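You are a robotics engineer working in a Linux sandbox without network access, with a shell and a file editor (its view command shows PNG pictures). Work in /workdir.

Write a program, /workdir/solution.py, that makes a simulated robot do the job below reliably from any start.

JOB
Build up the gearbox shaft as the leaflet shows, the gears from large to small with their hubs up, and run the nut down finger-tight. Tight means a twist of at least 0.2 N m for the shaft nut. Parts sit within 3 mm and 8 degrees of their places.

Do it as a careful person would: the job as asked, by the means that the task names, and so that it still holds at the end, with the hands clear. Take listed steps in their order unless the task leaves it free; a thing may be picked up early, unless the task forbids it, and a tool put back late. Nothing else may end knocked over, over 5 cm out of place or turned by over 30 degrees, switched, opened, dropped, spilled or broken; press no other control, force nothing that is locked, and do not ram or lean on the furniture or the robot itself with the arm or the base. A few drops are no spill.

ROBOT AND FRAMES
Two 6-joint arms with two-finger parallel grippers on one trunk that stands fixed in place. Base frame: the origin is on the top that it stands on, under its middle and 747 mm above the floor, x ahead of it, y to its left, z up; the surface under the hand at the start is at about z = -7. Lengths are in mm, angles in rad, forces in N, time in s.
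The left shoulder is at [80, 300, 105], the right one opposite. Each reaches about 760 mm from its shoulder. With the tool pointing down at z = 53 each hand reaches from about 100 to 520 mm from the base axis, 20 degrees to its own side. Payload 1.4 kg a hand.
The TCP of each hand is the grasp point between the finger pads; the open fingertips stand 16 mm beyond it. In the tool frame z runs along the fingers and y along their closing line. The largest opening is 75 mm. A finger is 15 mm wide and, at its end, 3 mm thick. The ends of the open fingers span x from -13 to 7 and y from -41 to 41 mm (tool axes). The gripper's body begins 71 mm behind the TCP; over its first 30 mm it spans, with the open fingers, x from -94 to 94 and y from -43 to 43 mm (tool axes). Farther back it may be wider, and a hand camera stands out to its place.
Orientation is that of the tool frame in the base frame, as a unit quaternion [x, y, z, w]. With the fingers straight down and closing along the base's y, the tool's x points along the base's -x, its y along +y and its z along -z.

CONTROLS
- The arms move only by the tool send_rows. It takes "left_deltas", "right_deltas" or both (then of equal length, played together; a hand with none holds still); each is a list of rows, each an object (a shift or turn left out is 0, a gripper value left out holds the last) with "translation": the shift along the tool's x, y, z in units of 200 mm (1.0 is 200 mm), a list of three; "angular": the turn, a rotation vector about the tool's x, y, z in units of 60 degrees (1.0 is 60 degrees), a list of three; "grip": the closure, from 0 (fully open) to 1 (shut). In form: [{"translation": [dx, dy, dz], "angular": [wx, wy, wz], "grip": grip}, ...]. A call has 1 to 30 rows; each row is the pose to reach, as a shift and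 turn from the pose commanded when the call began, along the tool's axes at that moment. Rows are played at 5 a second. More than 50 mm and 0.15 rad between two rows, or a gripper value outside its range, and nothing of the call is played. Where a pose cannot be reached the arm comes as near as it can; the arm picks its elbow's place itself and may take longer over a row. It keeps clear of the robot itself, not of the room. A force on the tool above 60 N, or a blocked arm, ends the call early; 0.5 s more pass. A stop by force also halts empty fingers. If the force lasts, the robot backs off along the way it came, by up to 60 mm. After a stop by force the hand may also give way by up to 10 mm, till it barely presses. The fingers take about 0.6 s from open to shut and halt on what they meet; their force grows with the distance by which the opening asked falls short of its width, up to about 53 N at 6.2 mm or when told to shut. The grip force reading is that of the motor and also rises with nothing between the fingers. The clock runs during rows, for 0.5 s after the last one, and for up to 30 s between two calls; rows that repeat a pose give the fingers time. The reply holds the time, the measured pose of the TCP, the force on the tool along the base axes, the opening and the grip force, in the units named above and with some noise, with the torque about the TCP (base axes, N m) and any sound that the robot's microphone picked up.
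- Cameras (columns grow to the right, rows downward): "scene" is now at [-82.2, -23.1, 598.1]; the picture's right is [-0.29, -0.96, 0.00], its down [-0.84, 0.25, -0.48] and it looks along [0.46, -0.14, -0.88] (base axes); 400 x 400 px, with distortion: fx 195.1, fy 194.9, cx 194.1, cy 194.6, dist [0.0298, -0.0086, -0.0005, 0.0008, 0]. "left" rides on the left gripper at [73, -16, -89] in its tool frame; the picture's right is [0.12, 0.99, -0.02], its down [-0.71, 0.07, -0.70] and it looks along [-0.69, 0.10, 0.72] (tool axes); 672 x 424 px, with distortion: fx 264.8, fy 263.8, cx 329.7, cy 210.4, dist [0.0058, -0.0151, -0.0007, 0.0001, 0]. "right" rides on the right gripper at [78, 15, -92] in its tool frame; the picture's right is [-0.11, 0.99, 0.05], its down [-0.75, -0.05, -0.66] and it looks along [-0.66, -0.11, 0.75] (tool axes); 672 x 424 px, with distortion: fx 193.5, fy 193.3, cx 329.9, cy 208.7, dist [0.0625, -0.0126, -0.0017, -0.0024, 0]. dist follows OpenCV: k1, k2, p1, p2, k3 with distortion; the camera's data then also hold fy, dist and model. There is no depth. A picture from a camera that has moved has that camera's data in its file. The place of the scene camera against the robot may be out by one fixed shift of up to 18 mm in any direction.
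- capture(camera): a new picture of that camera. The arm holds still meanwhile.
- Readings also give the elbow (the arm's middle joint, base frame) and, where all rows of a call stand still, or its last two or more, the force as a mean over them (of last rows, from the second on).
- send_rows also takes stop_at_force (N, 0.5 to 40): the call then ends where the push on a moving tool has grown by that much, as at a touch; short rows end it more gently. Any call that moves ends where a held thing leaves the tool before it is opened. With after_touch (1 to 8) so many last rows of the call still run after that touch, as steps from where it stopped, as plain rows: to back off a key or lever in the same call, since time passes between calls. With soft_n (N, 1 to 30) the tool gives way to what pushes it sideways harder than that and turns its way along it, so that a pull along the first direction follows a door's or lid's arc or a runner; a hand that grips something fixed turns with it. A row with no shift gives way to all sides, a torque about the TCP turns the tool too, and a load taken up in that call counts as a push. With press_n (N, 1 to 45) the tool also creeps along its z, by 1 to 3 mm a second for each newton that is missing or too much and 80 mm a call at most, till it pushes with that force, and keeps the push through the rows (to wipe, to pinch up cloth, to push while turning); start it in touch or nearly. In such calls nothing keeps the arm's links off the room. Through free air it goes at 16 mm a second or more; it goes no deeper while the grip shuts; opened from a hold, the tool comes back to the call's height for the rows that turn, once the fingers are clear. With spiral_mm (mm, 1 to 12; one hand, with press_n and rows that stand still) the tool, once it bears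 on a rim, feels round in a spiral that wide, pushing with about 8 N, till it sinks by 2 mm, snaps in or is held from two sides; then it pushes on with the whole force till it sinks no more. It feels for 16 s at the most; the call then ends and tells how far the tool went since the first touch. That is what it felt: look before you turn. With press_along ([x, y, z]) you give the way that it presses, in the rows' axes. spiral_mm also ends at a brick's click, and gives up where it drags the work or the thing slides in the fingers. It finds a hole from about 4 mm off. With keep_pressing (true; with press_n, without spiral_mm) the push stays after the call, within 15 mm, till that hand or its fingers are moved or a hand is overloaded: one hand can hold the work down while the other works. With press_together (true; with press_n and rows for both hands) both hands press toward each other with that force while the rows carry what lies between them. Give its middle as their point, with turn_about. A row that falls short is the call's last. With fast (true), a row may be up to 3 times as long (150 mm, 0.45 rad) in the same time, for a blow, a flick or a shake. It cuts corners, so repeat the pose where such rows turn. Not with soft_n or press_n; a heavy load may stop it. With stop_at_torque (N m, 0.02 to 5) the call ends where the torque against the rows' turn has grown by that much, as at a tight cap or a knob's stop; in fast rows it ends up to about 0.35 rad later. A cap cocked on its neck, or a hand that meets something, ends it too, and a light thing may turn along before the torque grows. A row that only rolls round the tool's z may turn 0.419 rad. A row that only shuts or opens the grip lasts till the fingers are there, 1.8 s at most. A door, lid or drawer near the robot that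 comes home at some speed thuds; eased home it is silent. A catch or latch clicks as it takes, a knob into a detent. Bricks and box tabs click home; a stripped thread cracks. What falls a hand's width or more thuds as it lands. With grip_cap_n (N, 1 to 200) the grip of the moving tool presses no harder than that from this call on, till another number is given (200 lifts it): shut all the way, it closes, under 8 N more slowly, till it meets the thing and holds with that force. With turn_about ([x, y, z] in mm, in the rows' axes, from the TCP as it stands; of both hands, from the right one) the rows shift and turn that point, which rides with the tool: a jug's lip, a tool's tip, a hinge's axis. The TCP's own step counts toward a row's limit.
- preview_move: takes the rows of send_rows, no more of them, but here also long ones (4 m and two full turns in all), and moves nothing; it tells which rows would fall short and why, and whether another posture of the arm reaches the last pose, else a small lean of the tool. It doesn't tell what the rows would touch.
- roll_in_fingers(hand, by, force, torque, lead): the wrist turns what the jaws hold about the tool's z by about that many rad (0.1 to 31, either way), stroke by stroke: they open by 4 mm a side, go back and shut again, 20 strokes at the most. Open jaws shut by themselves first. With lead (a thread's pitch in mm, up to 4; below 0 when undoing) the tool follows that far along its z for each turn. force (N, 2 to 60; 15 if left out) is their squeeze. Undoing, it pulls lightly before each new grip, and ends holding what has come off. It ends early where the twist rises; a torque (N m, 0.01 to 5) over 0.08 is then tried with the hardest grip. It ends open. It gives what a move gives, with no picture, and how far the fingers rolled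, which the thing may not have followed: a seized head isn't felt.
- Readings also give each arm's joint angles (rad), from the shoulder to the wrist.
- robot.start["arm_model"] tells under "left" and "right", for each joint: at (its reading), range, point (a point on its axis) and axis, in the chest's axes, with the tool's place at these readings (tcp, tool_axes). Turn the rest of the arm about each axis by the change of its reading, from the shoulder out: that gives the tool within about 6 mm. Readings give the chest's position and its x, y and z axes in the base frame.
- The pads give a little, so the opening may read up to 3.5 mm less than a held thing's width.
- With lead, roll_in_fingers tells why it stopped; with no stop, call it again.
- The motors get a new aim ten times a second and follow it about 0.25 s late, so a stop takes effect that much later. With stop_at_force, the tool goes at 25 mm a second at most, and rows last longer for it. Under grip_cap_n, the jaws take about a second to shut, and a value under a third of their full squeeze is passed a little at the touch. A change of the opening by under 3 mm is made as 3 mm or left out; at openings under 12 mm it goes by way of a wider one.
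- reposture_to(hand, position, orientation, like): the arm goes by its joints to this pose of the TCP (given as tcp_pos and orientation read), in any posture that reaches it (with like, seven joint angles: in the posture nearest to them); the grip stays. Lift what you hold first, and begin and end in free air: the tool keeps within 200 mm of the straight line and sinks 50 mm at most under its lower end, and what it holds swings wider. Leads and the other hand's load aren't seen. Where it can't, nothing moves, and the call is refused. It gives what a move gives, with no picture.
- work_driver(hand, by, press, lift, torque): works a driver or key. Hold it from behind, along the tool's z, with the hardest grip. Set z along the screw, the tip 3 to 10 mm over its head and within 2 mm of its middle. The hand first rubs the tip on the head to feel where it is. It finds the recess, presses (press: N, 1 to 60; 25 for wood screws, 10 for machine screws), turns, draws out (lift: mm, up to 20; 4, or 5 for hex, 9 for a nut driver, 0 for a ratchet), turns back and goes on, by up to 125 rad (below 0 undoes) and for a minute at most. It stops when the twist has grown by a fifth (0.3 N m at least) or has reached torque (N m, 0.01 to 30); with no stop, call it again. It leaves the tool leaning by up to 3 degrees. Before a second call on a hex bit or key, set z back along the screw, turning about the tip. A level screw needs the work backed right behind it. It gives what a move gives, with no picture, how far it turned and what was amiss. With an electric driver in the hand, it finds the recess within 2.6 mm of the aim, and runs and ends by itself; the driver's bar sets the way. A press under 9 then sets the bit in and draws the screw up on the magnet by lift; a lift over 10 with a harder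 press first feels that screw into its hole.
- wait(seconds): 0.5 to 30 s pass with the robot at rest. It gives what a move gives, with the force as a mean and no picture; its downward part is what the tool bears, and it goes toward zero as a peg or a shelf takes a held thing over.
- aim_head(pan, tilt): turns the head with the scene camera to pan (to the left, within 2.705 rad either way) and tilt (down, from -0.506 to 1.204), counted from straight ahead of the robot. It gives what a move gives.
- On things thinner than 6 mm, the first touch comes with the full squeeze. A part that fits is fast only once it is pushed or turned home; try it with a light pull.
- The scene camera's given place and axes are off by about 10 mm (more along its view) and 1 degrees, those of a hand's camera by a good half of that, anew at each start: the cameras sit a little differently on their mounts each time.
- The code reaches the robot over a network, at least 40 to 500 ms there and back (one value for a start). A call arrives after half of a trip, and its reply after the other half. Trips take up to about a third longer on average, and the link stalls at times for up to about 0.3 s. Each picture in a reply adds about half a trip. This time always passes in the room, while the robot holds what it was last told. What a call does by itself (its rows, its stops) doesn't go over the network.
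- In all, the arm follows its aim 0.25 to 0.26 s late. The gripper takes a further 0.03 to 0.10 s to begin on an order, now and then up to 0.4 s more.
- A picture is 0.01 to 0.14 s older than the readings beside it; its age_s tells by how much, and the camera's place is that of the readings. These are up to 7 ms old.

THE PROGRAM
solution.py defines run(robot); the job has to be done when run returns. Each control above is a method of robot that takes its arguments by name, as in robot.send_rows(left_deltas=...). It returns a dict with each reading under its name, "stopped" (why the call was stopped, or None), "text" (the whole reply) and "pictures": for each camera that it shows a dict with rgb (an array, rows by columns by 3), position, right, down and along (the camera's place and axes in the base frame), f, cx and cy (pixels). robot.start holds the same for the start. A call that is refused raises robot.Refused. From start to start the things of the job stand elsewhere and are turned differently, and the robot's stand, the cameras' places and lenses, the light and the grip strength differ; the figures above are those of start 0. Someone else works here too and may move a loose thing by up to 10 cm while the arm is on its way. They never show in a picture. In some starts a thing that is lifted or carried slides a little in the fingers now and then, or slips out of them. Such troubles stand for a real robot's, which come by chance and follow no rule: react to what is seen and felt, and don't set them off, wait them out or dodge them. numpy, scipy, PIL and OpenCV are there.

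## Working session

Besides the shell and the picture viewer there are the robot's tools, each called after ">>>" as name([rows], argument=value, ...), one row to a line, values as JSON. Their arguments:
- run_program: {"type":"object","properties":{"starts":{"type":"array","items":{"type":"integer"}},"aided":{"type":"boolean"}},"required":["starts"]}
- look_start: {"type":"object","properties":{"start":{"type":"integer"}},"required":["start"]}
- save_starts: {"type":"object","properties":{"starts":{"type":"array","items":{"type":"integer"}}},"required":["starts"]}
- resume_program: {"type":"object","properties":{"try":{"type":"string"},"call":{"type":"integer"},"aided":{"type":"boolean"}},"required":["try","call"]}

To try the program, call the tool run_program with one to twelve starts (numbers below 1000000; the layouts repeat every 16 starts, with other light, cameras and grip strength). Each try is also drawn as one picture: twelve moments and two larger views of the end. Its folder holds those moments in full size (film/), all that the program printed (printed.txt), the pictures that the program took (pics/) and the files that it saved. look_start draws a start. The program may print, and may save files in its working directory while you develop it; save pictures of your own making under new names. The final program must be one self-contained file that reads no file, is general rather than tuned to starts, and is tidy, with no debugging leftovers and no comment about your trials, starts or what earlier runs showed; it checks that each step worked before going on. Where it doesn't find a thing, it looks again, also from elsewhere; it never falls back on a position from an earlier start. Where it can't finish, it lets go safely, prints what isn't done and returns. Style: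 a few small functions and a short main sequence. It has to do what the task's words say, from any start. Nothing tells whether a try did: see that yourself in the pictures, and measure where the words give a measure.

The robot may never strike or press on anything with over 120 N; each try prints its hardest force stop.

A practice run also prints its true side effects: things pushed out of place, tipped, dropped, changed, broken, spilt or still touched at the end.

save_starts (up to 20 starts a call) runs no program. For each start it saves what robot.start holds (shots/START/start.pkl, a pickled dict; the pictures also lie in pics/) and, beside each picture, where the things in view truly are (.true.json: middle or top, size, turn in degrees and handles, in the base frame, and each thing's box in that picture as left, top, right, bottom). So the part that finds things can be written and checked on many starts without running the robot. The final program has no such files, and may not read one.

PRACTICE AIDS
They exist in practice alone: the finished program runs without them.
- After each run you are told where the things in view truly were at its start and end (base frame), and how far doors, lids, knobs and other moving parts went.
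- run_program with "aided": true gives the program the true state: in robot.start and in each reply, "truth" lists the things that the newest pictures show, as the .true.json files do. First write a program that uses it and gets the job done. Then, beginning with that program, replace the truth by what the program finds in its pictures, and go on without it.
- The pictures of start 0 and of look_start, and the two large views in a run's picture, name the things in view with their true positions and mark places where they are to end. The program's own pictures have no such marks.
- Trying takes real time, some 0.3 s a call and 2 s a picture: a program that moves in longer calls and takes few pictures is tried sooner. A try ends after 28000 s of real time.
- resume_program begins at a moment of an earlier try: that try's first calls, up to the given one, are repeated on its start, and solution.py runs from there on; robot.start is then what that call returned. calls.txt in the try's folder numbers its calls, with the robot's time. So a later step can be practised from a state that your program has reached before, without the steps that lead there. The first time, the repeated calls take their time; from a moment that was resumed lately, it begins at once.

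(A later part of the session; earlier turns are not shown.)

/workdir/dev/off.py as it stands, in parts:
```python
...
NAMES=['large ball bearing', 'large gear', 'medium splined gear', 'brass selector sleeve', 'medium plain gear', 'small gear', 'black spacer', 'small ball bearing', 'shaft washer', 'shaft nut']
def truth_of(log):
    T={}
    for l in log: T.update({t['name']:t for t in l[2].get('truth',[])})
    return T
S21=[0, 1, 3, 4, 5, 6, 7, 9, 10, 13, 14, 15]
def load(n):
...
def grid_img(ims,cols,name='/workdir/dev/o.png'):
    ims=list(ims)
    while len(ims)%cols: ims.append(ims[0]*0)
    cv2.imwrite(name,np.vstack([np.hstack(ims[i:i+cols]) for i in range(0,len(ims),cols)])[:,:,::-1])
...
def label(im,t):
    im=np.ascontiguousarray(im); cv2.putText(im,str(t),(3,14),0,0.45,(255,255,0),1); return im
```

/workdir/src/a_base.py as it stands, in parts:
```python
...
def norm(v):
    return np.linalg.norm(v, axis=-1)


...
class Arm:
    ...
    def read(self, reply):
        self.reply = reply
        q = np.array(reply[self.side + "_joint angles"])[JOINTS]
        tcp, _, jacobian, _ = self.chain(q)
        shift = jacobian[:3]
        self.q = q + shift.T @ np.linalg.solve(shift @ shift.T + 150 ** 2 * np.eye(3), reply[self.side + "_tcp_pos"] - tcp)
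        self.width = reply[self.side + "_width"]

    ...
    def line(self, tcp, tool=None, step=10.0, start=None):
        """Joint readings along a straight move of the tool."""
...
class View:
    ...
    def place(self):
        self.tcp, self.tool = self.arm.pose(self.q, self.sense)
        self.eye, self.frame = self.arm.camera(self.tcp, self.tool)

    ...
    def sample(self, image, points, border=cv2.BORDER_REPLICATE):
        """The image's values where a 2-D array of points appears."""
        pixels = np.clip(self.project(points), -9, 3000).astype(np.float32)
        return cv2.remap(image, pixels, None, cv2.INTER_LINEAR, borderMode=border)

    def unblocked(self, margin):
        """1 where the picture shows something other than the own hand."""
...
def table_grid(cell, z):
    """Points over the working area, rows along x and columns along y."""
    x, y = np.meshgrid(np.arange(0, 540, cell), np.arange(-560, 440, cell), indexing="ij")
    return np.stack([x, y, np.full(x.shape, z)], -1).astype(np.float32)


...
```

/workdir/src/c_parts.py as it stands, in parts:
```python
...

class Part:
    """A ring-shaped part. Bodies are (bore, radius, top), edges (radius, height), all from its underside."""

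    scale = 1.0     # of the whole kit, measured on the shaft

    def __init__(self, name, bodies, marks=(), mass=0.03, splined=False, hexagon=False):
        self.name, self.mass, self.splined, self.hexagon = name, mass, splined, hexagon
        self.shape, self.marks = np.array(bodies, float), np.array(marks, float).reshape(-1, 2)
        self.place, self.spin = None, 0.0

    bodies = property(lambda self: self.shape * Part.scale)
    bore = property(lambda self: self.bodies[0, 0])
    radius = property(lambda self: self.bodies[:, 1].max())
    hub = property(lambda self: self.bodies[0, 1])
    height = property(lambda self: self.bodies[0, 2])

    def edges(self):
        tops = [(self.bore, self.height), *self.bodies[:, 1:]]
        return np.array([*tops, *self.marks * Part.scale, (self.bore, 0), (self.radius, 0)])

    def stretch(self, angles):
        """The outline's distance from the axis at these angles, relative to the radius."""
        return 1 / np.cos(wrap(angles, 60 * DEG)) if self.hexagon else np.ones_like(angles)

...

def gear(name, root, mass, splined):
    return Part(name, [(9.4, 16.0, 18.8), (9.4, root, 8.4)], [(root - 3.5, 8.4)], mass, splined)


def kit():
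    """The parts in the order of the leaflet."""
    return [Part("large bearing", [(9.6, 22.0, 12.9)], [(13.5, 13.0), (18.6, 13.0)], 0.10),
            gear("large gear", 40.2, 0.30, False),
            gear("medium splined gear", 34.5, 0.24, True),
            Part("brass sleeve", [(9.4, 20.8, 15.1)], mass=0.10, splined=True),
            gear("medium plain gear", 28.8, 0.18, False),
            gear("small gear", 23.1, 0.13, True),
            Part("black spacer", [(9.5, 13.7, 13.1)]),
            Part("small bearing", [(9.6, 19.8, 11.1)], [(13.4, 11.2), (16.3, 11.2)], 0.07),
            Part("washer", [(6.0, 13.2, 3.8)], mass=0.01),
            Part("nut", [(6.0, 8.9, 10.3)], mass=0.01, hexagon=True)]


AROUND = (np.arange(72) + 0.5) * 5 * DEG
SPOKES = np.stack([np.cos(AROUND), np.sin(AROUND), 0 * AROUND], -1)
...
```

View /workdir/dev/o.png

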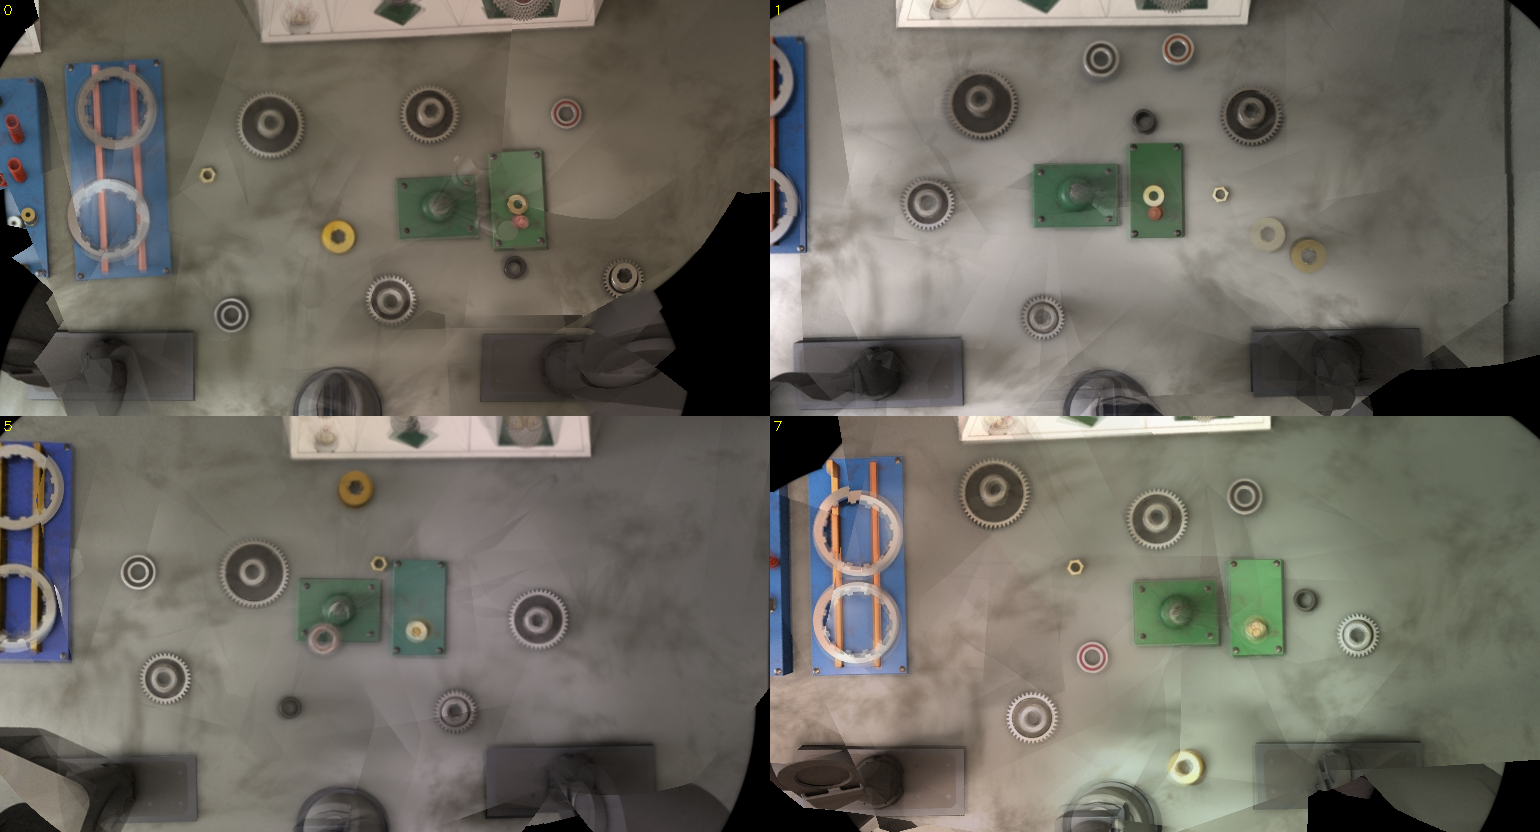

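```bash
cd /workdir && cat > src/d_find.py <<'EOF'
# ---------------------------------------------------------------- finding things

class TopView:
    """The views merged into maps of colour and edge direction, one for each height over the table."""

    CELL, STEP = 1.25, 2.5

    def __init__(self, views, table):
        self.grid = table_grid(self.CELL, table + 12)
        sums = np.zeros((13, *self.grid.shape[:2], 6), np.float32)
        for view in views:
            colours = view.sample(view.colours(0.6), self.grid)
            slopes = sum((cv2.Sobel(c, -1, 0, 1) + 1j * cv2.Sobel(c, -1, 1, 0)) ** 2 for c in cv2.split(colours))
            slopes /= np.abs(slopes) + 0.35
            far, high = norm(self.grid - view.eye.astype(np.float32)), float(view.eye[2] - table)
            weight = view.sample(view.unblocked(4), self.grid, cv2.BORDER_CONSTANT)
            weight *= np.clip(high / far - 0.45, 0, 1) * (200 / far) ** 2
            layers = np.dstack([slopes.real, slopes.imag, colours, np.ones_like(weight)]) * weight[..., None]
            below = (view.eye - self.grid[0, 0])[1::-1] / self.CELL
            for level, total in enumerate(sums):
                zoom = (high - level * self.STEP) / (high - 12)
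                total += cv2.warpAffine(layers, np.c_[np.eye(2) * zoom, below * (1 - zoom)], weight.shape[::-1])
        self.maps, self.table = sums[..., :5] / (sums[..., 5:] + 0.02), table

    def at(self, height):
        return self.maps[min(round(height / self.STEP), len(self.maps) - 1)]

    def circles(self, radius, height):
        """For each cell, the share of a circle round it that is an edge."""
        span = np.arange(-int(radius / self.CELL) - 2, int(radius / self.CELL) + 3) * self.CELL
        spoke = span[:, None] + 1j * span
        ring = np.exp(-(np.abs(spoke) - radius) ** 2)
        ring = ring / ring.sum() * np.exp(2j * np.angle(spoke))
        return cv2.filter2D(self.at(height)[..., 0], -1, ring.real) + cv2.filter2D(self.at(height)[..., 1], -1, ring.imag)

    def likeness(self, part, lift):
        return np.mean([self.circles(radius, lift + height) for radius, height in part.edges() if height > 0], 0)

    def colour(self, place, radius, height):
        cells = np.round((place + radius * SPOKES - self.grid[0, 0])[:, :2] / self.CELL).astype(int)
        return np.median(self.at(height)[tuple(np.clip(cells, 0, np.array(self.grid.shape[:2]) - 1).T)][:, 2:], 0)
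EOF
cat > dev/t.py <<'EOF'
exec(open('/workdir/dev/off.py').read())
M=[];F=[];C=[]
for s in S21:
    room,arms,views,log=load(f'21:{s}'); T=truth_of(log); Part.scale=1.02
    t=time.time(); top=TopView(views,room.table); t1=time.time()
    parts=kit(); maps=np.array([np.max([top.likeness(p,l) for l in ((0,8.5,18) if p.name=='washer' else (0,8.5))],0) for p in parts])
    m=np.zeros((10,10)); rest=np.ones(maps.shape[1:],bool); c=[]
    for i,n in enumerate(NAMES):
        near=norm(top.grid[...,:2]-T[n]['centre'][:2])<20
        k=np.unravel_index((maps[i]*near).argmax(),near.shape); pl=top.grid[k]
        near=norm(top.grid-pl)<3; rest&=norm(top.grid-pl)>parts[i].radius+6
        m[i]=maps[:,near].max(1)
        h=T[n]['foot_top_z'][1]-T['large gear']['foot_top_z'][0]
        c.append([top.colour(pl,r,h)-top.colour(pl,parts[i].radius+10,0) for r in (3,7.7,11.5,15,19,25)])
    M.append(m); F.append(maps[:,rest].max(1)); C.append(c)
print(t1-t,time.time()-t1)
M=np.array(M); C=np.array(C); d=np.array([np.diag(m) for m in M])
print('own min',d.min(0)); print('own mean',d.mean(0)); print('false max',np.max(F,0)); print('worst ratio (row=true)'); print((M/d[:,:,None]).max(0))
for i,n in enumerate(NAMES): print(n[:12],C[:,i,:,0].mean(0),C[:,i,:4,1].mean(0),C[:,i,:4,2].mean(0),C[:,i,:4,2].std(0))
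EOF
python3 dev/t.py
```

```text
4.357151508331299 1.7535347938537598
own min [0.57 0.47 0.48 0.41 0.42 0.36 0.47 0.52 0.61 0.52]
own mean [0.66 0.56 0.53 0.72 0.54 0.45 0.52 0.62 0.69 0.62]
false max [0.25 0.29 0.29 0.37 0.23 0.25 0.48 0.27 0.43 0.62]
worst ratio (row=true)
[[1.   0.38 0.4  0.91 0.54 0.78 1.1  1.01 0.76 0.62]
 [0.73 1.   1.08 0.71 0.79 0.86 1.01 0.96 0.77 0.99]
 [0.78 0.83 1.   0.77 1.12 0.84 0.98 0.96 0.77 1.07]
 [0.73 0.31 0.35 1.   0.52 0.67 0.59 0.6  0.46 0.6 ]
 [0.79 0.79 0.75 0.94 1.   1.1  1.03 0.98 0.74 1.07]
 [0.85 0.75 0.83 1.05 0.83 1.   1.15 0.97 0.87 1.09]
 [0.68 0.29 0.33 0.59 0.37 0.46 1.   0.75 0.91 0.66]
 [0.89 0.51 0.54 0.79 0.6  0.75 1.11 1.   0.81 0.71]
 [0.53 0.51 0.52 0.46 0.44 0.42 0.74 0.66 1.   0.57]
 [0.33 0.18 0.18 0.42 0.18 0.19 0.58 0.36 0.74 1.  ]]
large ball b [-0.34 -0.35  0.05 -0.47 -0.22 -0.08] [-0.    0.    0.01  0.03] [-0.02 -0.01 -0.01  0.02] [0.01 0.02 0.04 0.03]
large gear [-0.56 -0.51  0.06 -0.01 -0.52 -0.48] [-0.    0.01  0.02  0.02] [-0.02  0.01  0.03  0.03] [0.02 0.01 0.02 0.02]
medium splin [-0.62 -0.52  0.04 -0.01 -0.53 -0.44] [-0.    0.01  0.02  0.02] [-0.01  0.02  0.03  0.03] [0.02 0.01 0.03 0.03]
brass select [-0.49 -0.45 -0.02 -0.01 -0.01 -0.15] [0.03 0.07 0.12 0.13] [0.09 0.2  0.53 0.62] [0.08 0.08 0.17 0.2 ]
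medium plain [-0.53 -0.5   0.1   0.06 -0.36 -0.19] [0.   0.01 0.01 0.02] [-0.    0.02  0.01  0.01] [0.02 0.02 0.03 0.03]
small gear [-0.57 -0.51  0.1   0.08 -0.2  -0.1 ] [0.   0.01 0.02 0.02] [-0.    0.02  0.01  0.01] [0.02 0.02 0.03 0.03]
black spacer [-0.59 -0.65 -0.4  -0.21 -0.11  0.01] [0.   0.01 0.02 0.01] [-0.01  0.    0.02 -0.  ] [0.01 0.02 0.02 0.01]
small ball b [-0.32 -0.32  0.05 -0.2   0.04 -0.08] [-0.01 -0.    0.05  0.28] [-0.02 -0.01  0.03  0.2 ] [0.02 0.02 0.04 0.08]
shaft washer [-0.02  0.37  0.38 -0.06 -0.1  -0.04] [0.23 0.29 0.27 0.07] [0.26 0.25 0.22 0.08] [0.25 0.1  0.08 0.04]
shaft nut [-0.51  0.1  -0.1  -0.05 -0.01  0.02] [0.04 0.05 0.02 0.  ] [0.19 0.24 0.1  0.01] [0.05 0.04 0.02 0.01]
```

```bash
cd /workdir && cat > dev/t.py <<'EOF'
exec(open('/workdir/dev/off.py').read())
P=[];rs=np.arange(1,52,.5); POS={}
for s in S21:
    room,arms,views,log=load(f'21:{s}'); T=truth_of(log); Part.scale=sc=T['large gear']['size'][0]/86
    top=TopView(views,room.table); parts=kit(); pr=[]
    for p,n in zip(parts,NAMES):
        lift=T[n]['foot_top_z'][0]-T['large gear']['foot_top_z'][0]
        near=norm(top.grid[...,:2]-T[n]['centre'][:2])<20
        pl=top.grid[np.unravel_index((top.likeness(p,lift)*near).argmax(),near.shape)]
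        POS[s,p.name]=np.r_[pl[:2],room.table+lift]
        px=((pl+rs[:,None,None]*sc*SPOKES-top.grid[0,0])[...,1::-1]/top.CELL).astype(np.float32)
        a,b=[np.dstack([cv2.remap(np.ascontiguousarray(top.at(lift+h)[...,c]),px,None,1) for c in range(5)]) for h in p.bodies[[0,-1],2]]
        m=np.where((rs<18)[:,None,None],a,b)
        pr.append([(m[...,0]*np.cos(2*AROUND)+m[...,1]*np.sin(2*AROUND)).mean(1),*(np.median(m[...,2:],1)-np.median(m[-8:,:,2:],(0,1))).T])
    P.append(pr)
pickle.dump(POS,open('dev/pos21.pkl','wb'))
P=np.array(P); ims=[]
for i in range(10):
    im=np.zeros((300,306,3),np.uint8)
    for r in range(0,52,5): cv2.line(im,(r*6,0),(r*6,300),(50,50,50) if r%10 else (90,90,90))
    cv2.line(im,(0,150),(306,150),(90,90,90))
    for c,col in ((3,(255,255,0)),(2,(255,0,0)),(1,(255,255,255)),(0,(0,255,255))):
        for k in range(len(P)): cv2.polylines(im,[np.c_[rs*6,150-140*P[k,i,c]].astype(np.int32)],False,col,1)
    ims.append(label(im,NAMES[i]))
grid_img(ims,5)
EOF
python3 dev/t.py && echo ok
```

```text
ok
```

View /workdir/dev/o.png

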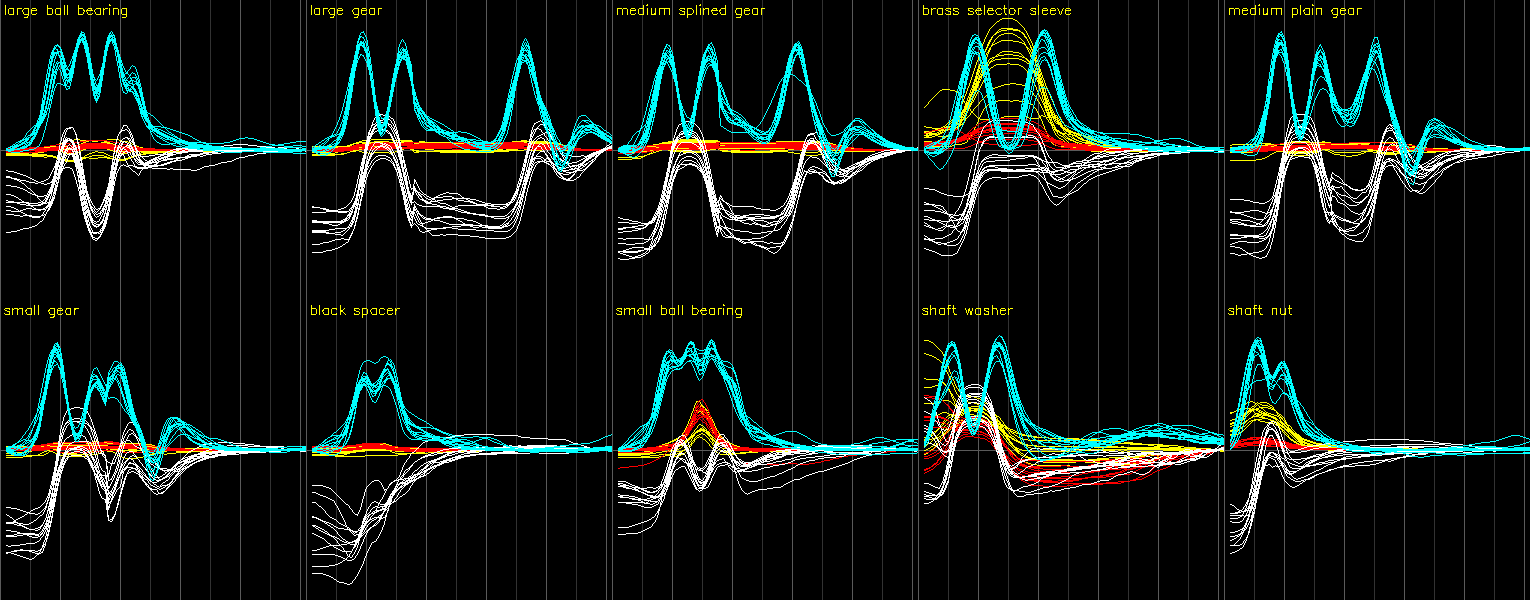

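```bash
cd /workdir && python3 - <<'EOF'
s=open('src/d_find.py').read()
s=s[:s.index('    def likeness(')]+'''    def profile(self, place, radii, height):
        """Share of edge and mean colours on circles round a place."""
        cells = (place + radii[:, None, None] * SPOKES - self.grid[0, 0])[..., 1::-1] / self.CELL
        values = cv2.remap(self.at(height), cells.astype(np.float32), None, cv2.INTER_NEAREST)
        return np.c_[(values[..., 0] * np.cos(2 * AROUND) + values[..., 1] * np.sin(2 * AROUND)).mean(1),
                     np.median(values[..., 2:], 1)]

    def peaks(self, rings, lifts, count):
        """The places where these circles show best."""
        score = np.max([sum(self.circles(radius, lift + height) for radius, height in rings) for lift in lifts], 0)
        score[score < ndimage.maximum_filter(score, 15)] = 0
        return self.grid.reshape(-1, 3)[np.argsort(-score.ravel())[:count]].astype(float)

    def likeness(self, part, place, lift):
        """From 0 to about 1: how much the circles round a place are those of the part."""
        radii, rings = np.arange(2.0, 47.0), part.rings()
        inner = radii < part.hub + 2
        seen = np.vstack([self.profile(place, radii[inner], lift + part.height),
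                          self.profile(place, radii[~inner], lift + part.bodies[-1, 2])])
        model = np.exp(-(radii - rings[:, :1]) ** 2 / 8).max(0)
        score = seen[:, 0] @ model / norm(model) / np.hypot(norm(seen[:, 0]), 0.25 * norm(model))
        if part.tint:
            hue, radius, beside = part.tint
            score *= np.clip(0.7 + 3 * (seen[radius - 2, hue] - seen[beside - 2, hue]), 0.5, 1.05)
        return score
'''
open('src/d_find.py','w').write(s)
s=open('src/c_parts.py').read()
s=s.replace("splined=False, hexagon=False):\n        self.name, self.mass, self.splined, self.hexagon = name, mass, splined, hexagon","splined=False, hexagon=False, tint=None):\n        self.name, self.mass, self.splined, self.hexagon = name, mass, splined, hexagon\n        self.tint = tint    # a hue, the radius at which it shows and one at which it doesn't")
s=s.replace('''    def stretch(''','''    def rings(self):
        """The smooth circles that show from above."""
        return np.array([(self.bore, self.height), (self.hub, self.height), *self.marks * Part.scale])

    def stretch(''')
s=s.replace("mass=0.10, splined=True)","mass=0.13, splined=True, tint=(YELLOW, 15, 28))").replace("(16.3, 11.2)], 0.07)","(16.3, 11.2)], 0.07, tint=(RED, 15, 11))").replace("3.8)], mass=0.01)","3.8)], mass=0.01, tint=(YELLOW, 10, 18))").replace("hexagon=True)]","hexagon=True, tint=(YELLOW, 7, 16))]")
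s=s.replace("class Part:","RED, YELLOW = 2, 3\n\n\nclass Part:")
open('src/c_parts.py','w').write(s)
EOF
cat > dev/t.py <<'EOF'
exec(open('/workdir/dev/off.py').read())
POS=pickle.load(open('dev/pos21.pkl','rb')); M=[];F=[]
for s in S21:
    room,arms,views,log=load(f'21:{s}'); Part.scale=1.01
    top=TopView(views,room.table); parts=kit(); t=time.time()
    lifts=lambda p:(0,7.5,10,18) if p.name=='washer' else (0,7.5,10)
    cands=[]
    for p in parts:
        for c in top.peaks(p.rings(),lifts(p),5):
            if all(norm(c-o)>1 for o in cands): cands.append(c)
    S=np.array([[max(top.likeness(p,c,l) for l in lifts(p)) for p in parts] for c in cands]); cands=np.array(cands)
    D=np.array([norm(cands[:,:2]-POS[s,p.name][:2]) for p in parts])
    M.append([S[d<3].max(0) if (d<3).any() else np.zeros(10) for d in D]); f=D.min(0)>8; F.append(S[f].max(0))
    print(s,len(cands),round(time.time()-t,1),[(parts[x.argmax()].name,round(x.max(),2),c[:2].astype(int).tolist()) for x,c in zip(S[f],cands[f]) if x.max()>.76])
M=np.array(M); d=np.array([np.diag(m) for m in M])
print('own min',d.min(0)); print('own mean',d.mean(0)); print('false max',np.max(F,0)); print('worst diff (row=true)'); print((M-d[:,:,None]).max(0))
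EOF
python3 dev/t.py
```

```text
0 28 2.4 [('washer', 0.84, [252, 400]), ('nut', 0.92, [257, 400]), ('nut', 0.89, [306, 411]), ('nut', 0.9, [356, 413]), ('nut', 0.89, [321, 418])]
1 27 2.4 [('nut', 0.87, [262, -61])]Traceback (most recent call last):
  File "/workdir/dev/t.py", line 13, in <module>
    M.append([S[d<3].max(0) if (d<3).any() else np.zeros(10) for d in D]); f=D.min(0)>8; F.append(S[f].max(0))
                                                                                                  ~~~~~~~~^^^
    return umr_maximum(a, axis, None, out, keepdims, initial, where)
ValueError: zero-size array to reduction operation maximum which has no identity
```

```bash
cd /workdir && sed -i 's/F.append(S\[f\].max(0))/F.append(S[f].max(0,initial=0))/' dev/t.py && python3 dev/t.py
```

```text
0 28 2.1 [('washer', 0.84, [252, 400]), ('nut', 0.92, [257, 400]), ('nut', 0.89, [306, 411]), ('nut', 0.9, [356, 413]), ('nut', 0.89, [321, 418])]
1 27 2.1 [('nut', 0.87, [262, -61])]
3 29 2.0 []
4 25 2.1 [('nut', 0.93, [245, -111])]
5 22 2.2 []
6 27 2.3 []
7 24 2.3 [('nut', 0.88, [345, 428])]
9 24 2.3 []
10 25 2.2 []
13 28 2.3 [('nut', 0.89, [267, -161]), ('nut', 0.91, [268, -160])]
14 29 2.4 [('nut', 0.87, [281, -150])]
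15 28 2.3 [('nut', 0.86, [238, -187])]
own min [0.88 0.88 0.87 0.84 0.87 0.84 0.   0.93 0.91 0.91]
own mean [0.92 0.91 0.9  0.96 0.91 0.88 0.66 0.96 0.95 0.96]
false max [0.64 0.69 0.63 0.52 0.59 0.67 0.8  0.33 0.84 0.93]
worst diff (row=true)
[[ 0.   -0.29 -0.25 -0.23 -0.09 -0.05 -0.14 -0.14 -0.45 -0.58]
 [-0.13  0.   -0.19 -0.39 -0.22 -0.16 -0.11 -0.34 -0.36 -0.53]
 [-0.09 -0.2   0.   -0.35 -0.11 -0.18 -0.12 -0.31 -0.38 -0.49]
 [-0.1  -0.42 -0.32  0.   -0.15 -0.2  -0.31 -0.34 -0.34 -0.35]
 [-0.06 -0.2  -0.24 -0.32  0.   -0.13 -0.12 -0.3  -0.41 -0.47]
 [-0.06 -0.16 -0.08 -0.22 -0.16  0.   -0.08 -0.27 -0.39 -0.41]
 [ 0.    0.    0.    0.    0.    0.    0.    0.    0.    0.  ]
 [-0.09 -0.28 -0.25 -0.2  -0.18 -0.11 -0.09  0.   -0.42 -0.68]
 [-0.16 -0.14 -0.15 -0.26 -0.24 -0.19 -0.12 -0.51  0.   -0.22]
 [-0.44 -0.49 -0.49 -0.41 -0.48 -0.43 -0.26 -0.56 -0.07  0.  ]]
```

```bash
cd /workdir && python3 - <<'EOF'
s=open('src/d_find.py').read()
s=s[:s.index('        if part.tint:')]+'''        for hue, radius, beside in part.shades:
            score *= np.clip(0.7 + 2 * (seen[round(radius) - 2, hue] - seen[round(beside) - 2, hue]), 0.5, 1)
        return score
'''
open('src/d_find.py','w').write(s)
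s=open('src/c_parts.py').read()
a=s.index('RED, YELLOW'); b=s.index('    bodies = property')
s=s[:a]+'''BRIGHT, RED, YELLOW = 1, 2, 3


class Part:
    """A ring-shaped part. Bodies are (bore, radius, top) and marks (radius, height), from its underside.

    Shades are (hue, a radius at which it shows, a radius at which it doesn't)."""

    scale = 1.0     # of the whole kit, measured on the shaft

    def __init__(self, name, mass, bodies, marks=(), shades=(), splined=False, hexagon=False):
        self.name, self.mass, self.shades, self.splined, self.hexagon = name, mass, shades, splined, hexagon
        self.shape, self.marks = np.array(bodies, float), np.array(marks, float).reshape(-1, 2)
        self.place, self.spin = None, 0.0

'''+s[b:]
a=s.index('def gear('); b=s.index('AROUND =')
s=s[:a]+'''def gear(name, mass, root, web, splined):
    return Part(name, mass, [(9.4, 16.0, 18.8), (9.4, root, 8.4)], [(web, 8.4)],
                [(BRIGHT, 14, 6), (BRIGHT, 14, max(web - 3, 18))], splined)


def kit():
    """The parts in the order of the leaflet."""
    return [Part("large bearing", 0.12, [(9.6, 22.0, 12.9)], [(13.5, 13.0), (18.6, 13.0)], [(BRIGHT, 11, 15), (BRIGHT, 20, 15)]),
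            gear("large gear", 0.37, 40.2, 36.2, False),
            gear("medium splined gear", 0.28, 34.5, 30.7, True),
            Part("brass sleeve", 0.14, [(9.4, 20.8, 15.1)], shades=[(YELLOW, 15, 28)], splined=True),
            gear("medium plain gear", 0.20, 28.8, 25.3, False),
            gear("small gear", 0.14, 23.1, 19.6, True),
            Part("black spacer", 0.03, [(9.5, 13.7, 13.1)], shades=[(BRIGHT, 24, 11)]),
            Part("small bearing", 0.08, [(9.6, 19.8, 11.1)], [(13.4, 11.2), (16.3, 11.2)], [(RED, 15, 11)]),
            Part("washer", 0.01, [(6.0, 13.2, 3.8)], shades=[(YELLOW, 10, 18)]),
            Part("nut", 0.01, [(6.0, 8.9, 10.3)], shades=[(YELLOW, 7, 16), (BRIGHT, 8, 3)], hexagon=True)]


'''+s[b:]
open('src/c_parts.py','w').write(s)
EOF
sed -i 's/lifts(p),5)/lifts(p),12)/; s/x.max()>.76/x.max()>.7/' dev/t.py; python3 dev/t.py
```

```text
0 63 2.7 [('washer', 0.78, [255, 398]), ('washer', 0.81, [253, 398]), ('nut', 0.72, [306, 411]), ('nut', 0.79, [322, 420]), ('nut', 0.79, [305, 410]), ('nut', 0.88, [257, 400]), ('washer', 0.71, [255, 400]), ('washer', 0.8, [252, 400]), ('nut', 0.77, [356, 413]), ('nut', 0.84, [321, 418]), ('nut', 0.85, [372, 421])]
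1 78 2.8 [('brass sleeve', 0.72, [235, -207]), ('brass sleeve', 0.74, [235, -208])]
3 70 2.7 []
4 59 2.4 [('washer', 0.74, [245, -111]), ('washer', 0.73, [246, -110])]
5 75 2.6 []
6 74 2.4 []
7 75 2.5 [('washer', 0.71, [297, 435]), ('nut', 0.77, [293, 432])]
9 65 2.3 []
10 74 2.5 []
13 70 2.4 [('washer', 0.73, [268, -160]), ('washer', 0.71, [267, -161]), ('washer', 0.73, [267, -160])]
14 65 2.4 [('black spacer', 0.73, [280, -150]), ('washer', 0.72, [278, -147])]
15 78 2.4 []
own min [0.88 0.86 0.87 0.8  0.87 0.84 0.84 0.88 0.82 0.88]
own mean [0.92 0.91 0.9  0.91 0.91 0.88 0.88 0.92 0.9  0.91]
false max [0.61 0.47 0.43 0.74 0.64 0.5  0.73 0.55 0.81 0.88]
worst diff (row=true)
[[ 0.   -0.65 -0.62 -0.28 -0.41 -0.4  -0.16 -0.18 -0.45 -0.64]
 [-0.54  0.   -0.19 -0.39 -0.21 -0.13 -0.49 -0.31 -0.37 -0.51]
 [-0.5  -0.2   0.   -0.37 -0.12 -0.17 -0.51 -0.32 -0.4  -0.48]
 [-0.47 -0.37 -0.29  0.   -0.1  -0.32 -0.34 -0.31 -0.33 -0.29]
 [-0.5  -0.2  -0.26 -0.34  0.   -0.13 -0.49 -0.3  -0.41 -0.48]
 [-0.26 -0.16 -0.07 -0.26 -0.16  0.   -0.29 -0.27 -0.34 -0.44]
 [-0.36 -0.53 -0.52 -0.37 -0.52 -0.32  0.   -0.3  -0.29 -0.41]
 [-0.04 -0.3  -0.22 -0.19 -0.15 -0.19 -0.15  0.   -0.4  -0.64]
 [-0.27 -0.29 -0.34 -0.24 -0.43 -0.32 -0.25 -0.43  0.   -0.21]
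 [-0.54 -0.68 -0.69 -0.4  -0.68 -0.61 -0.27 -0.51 -0.07  0.  ]]
```

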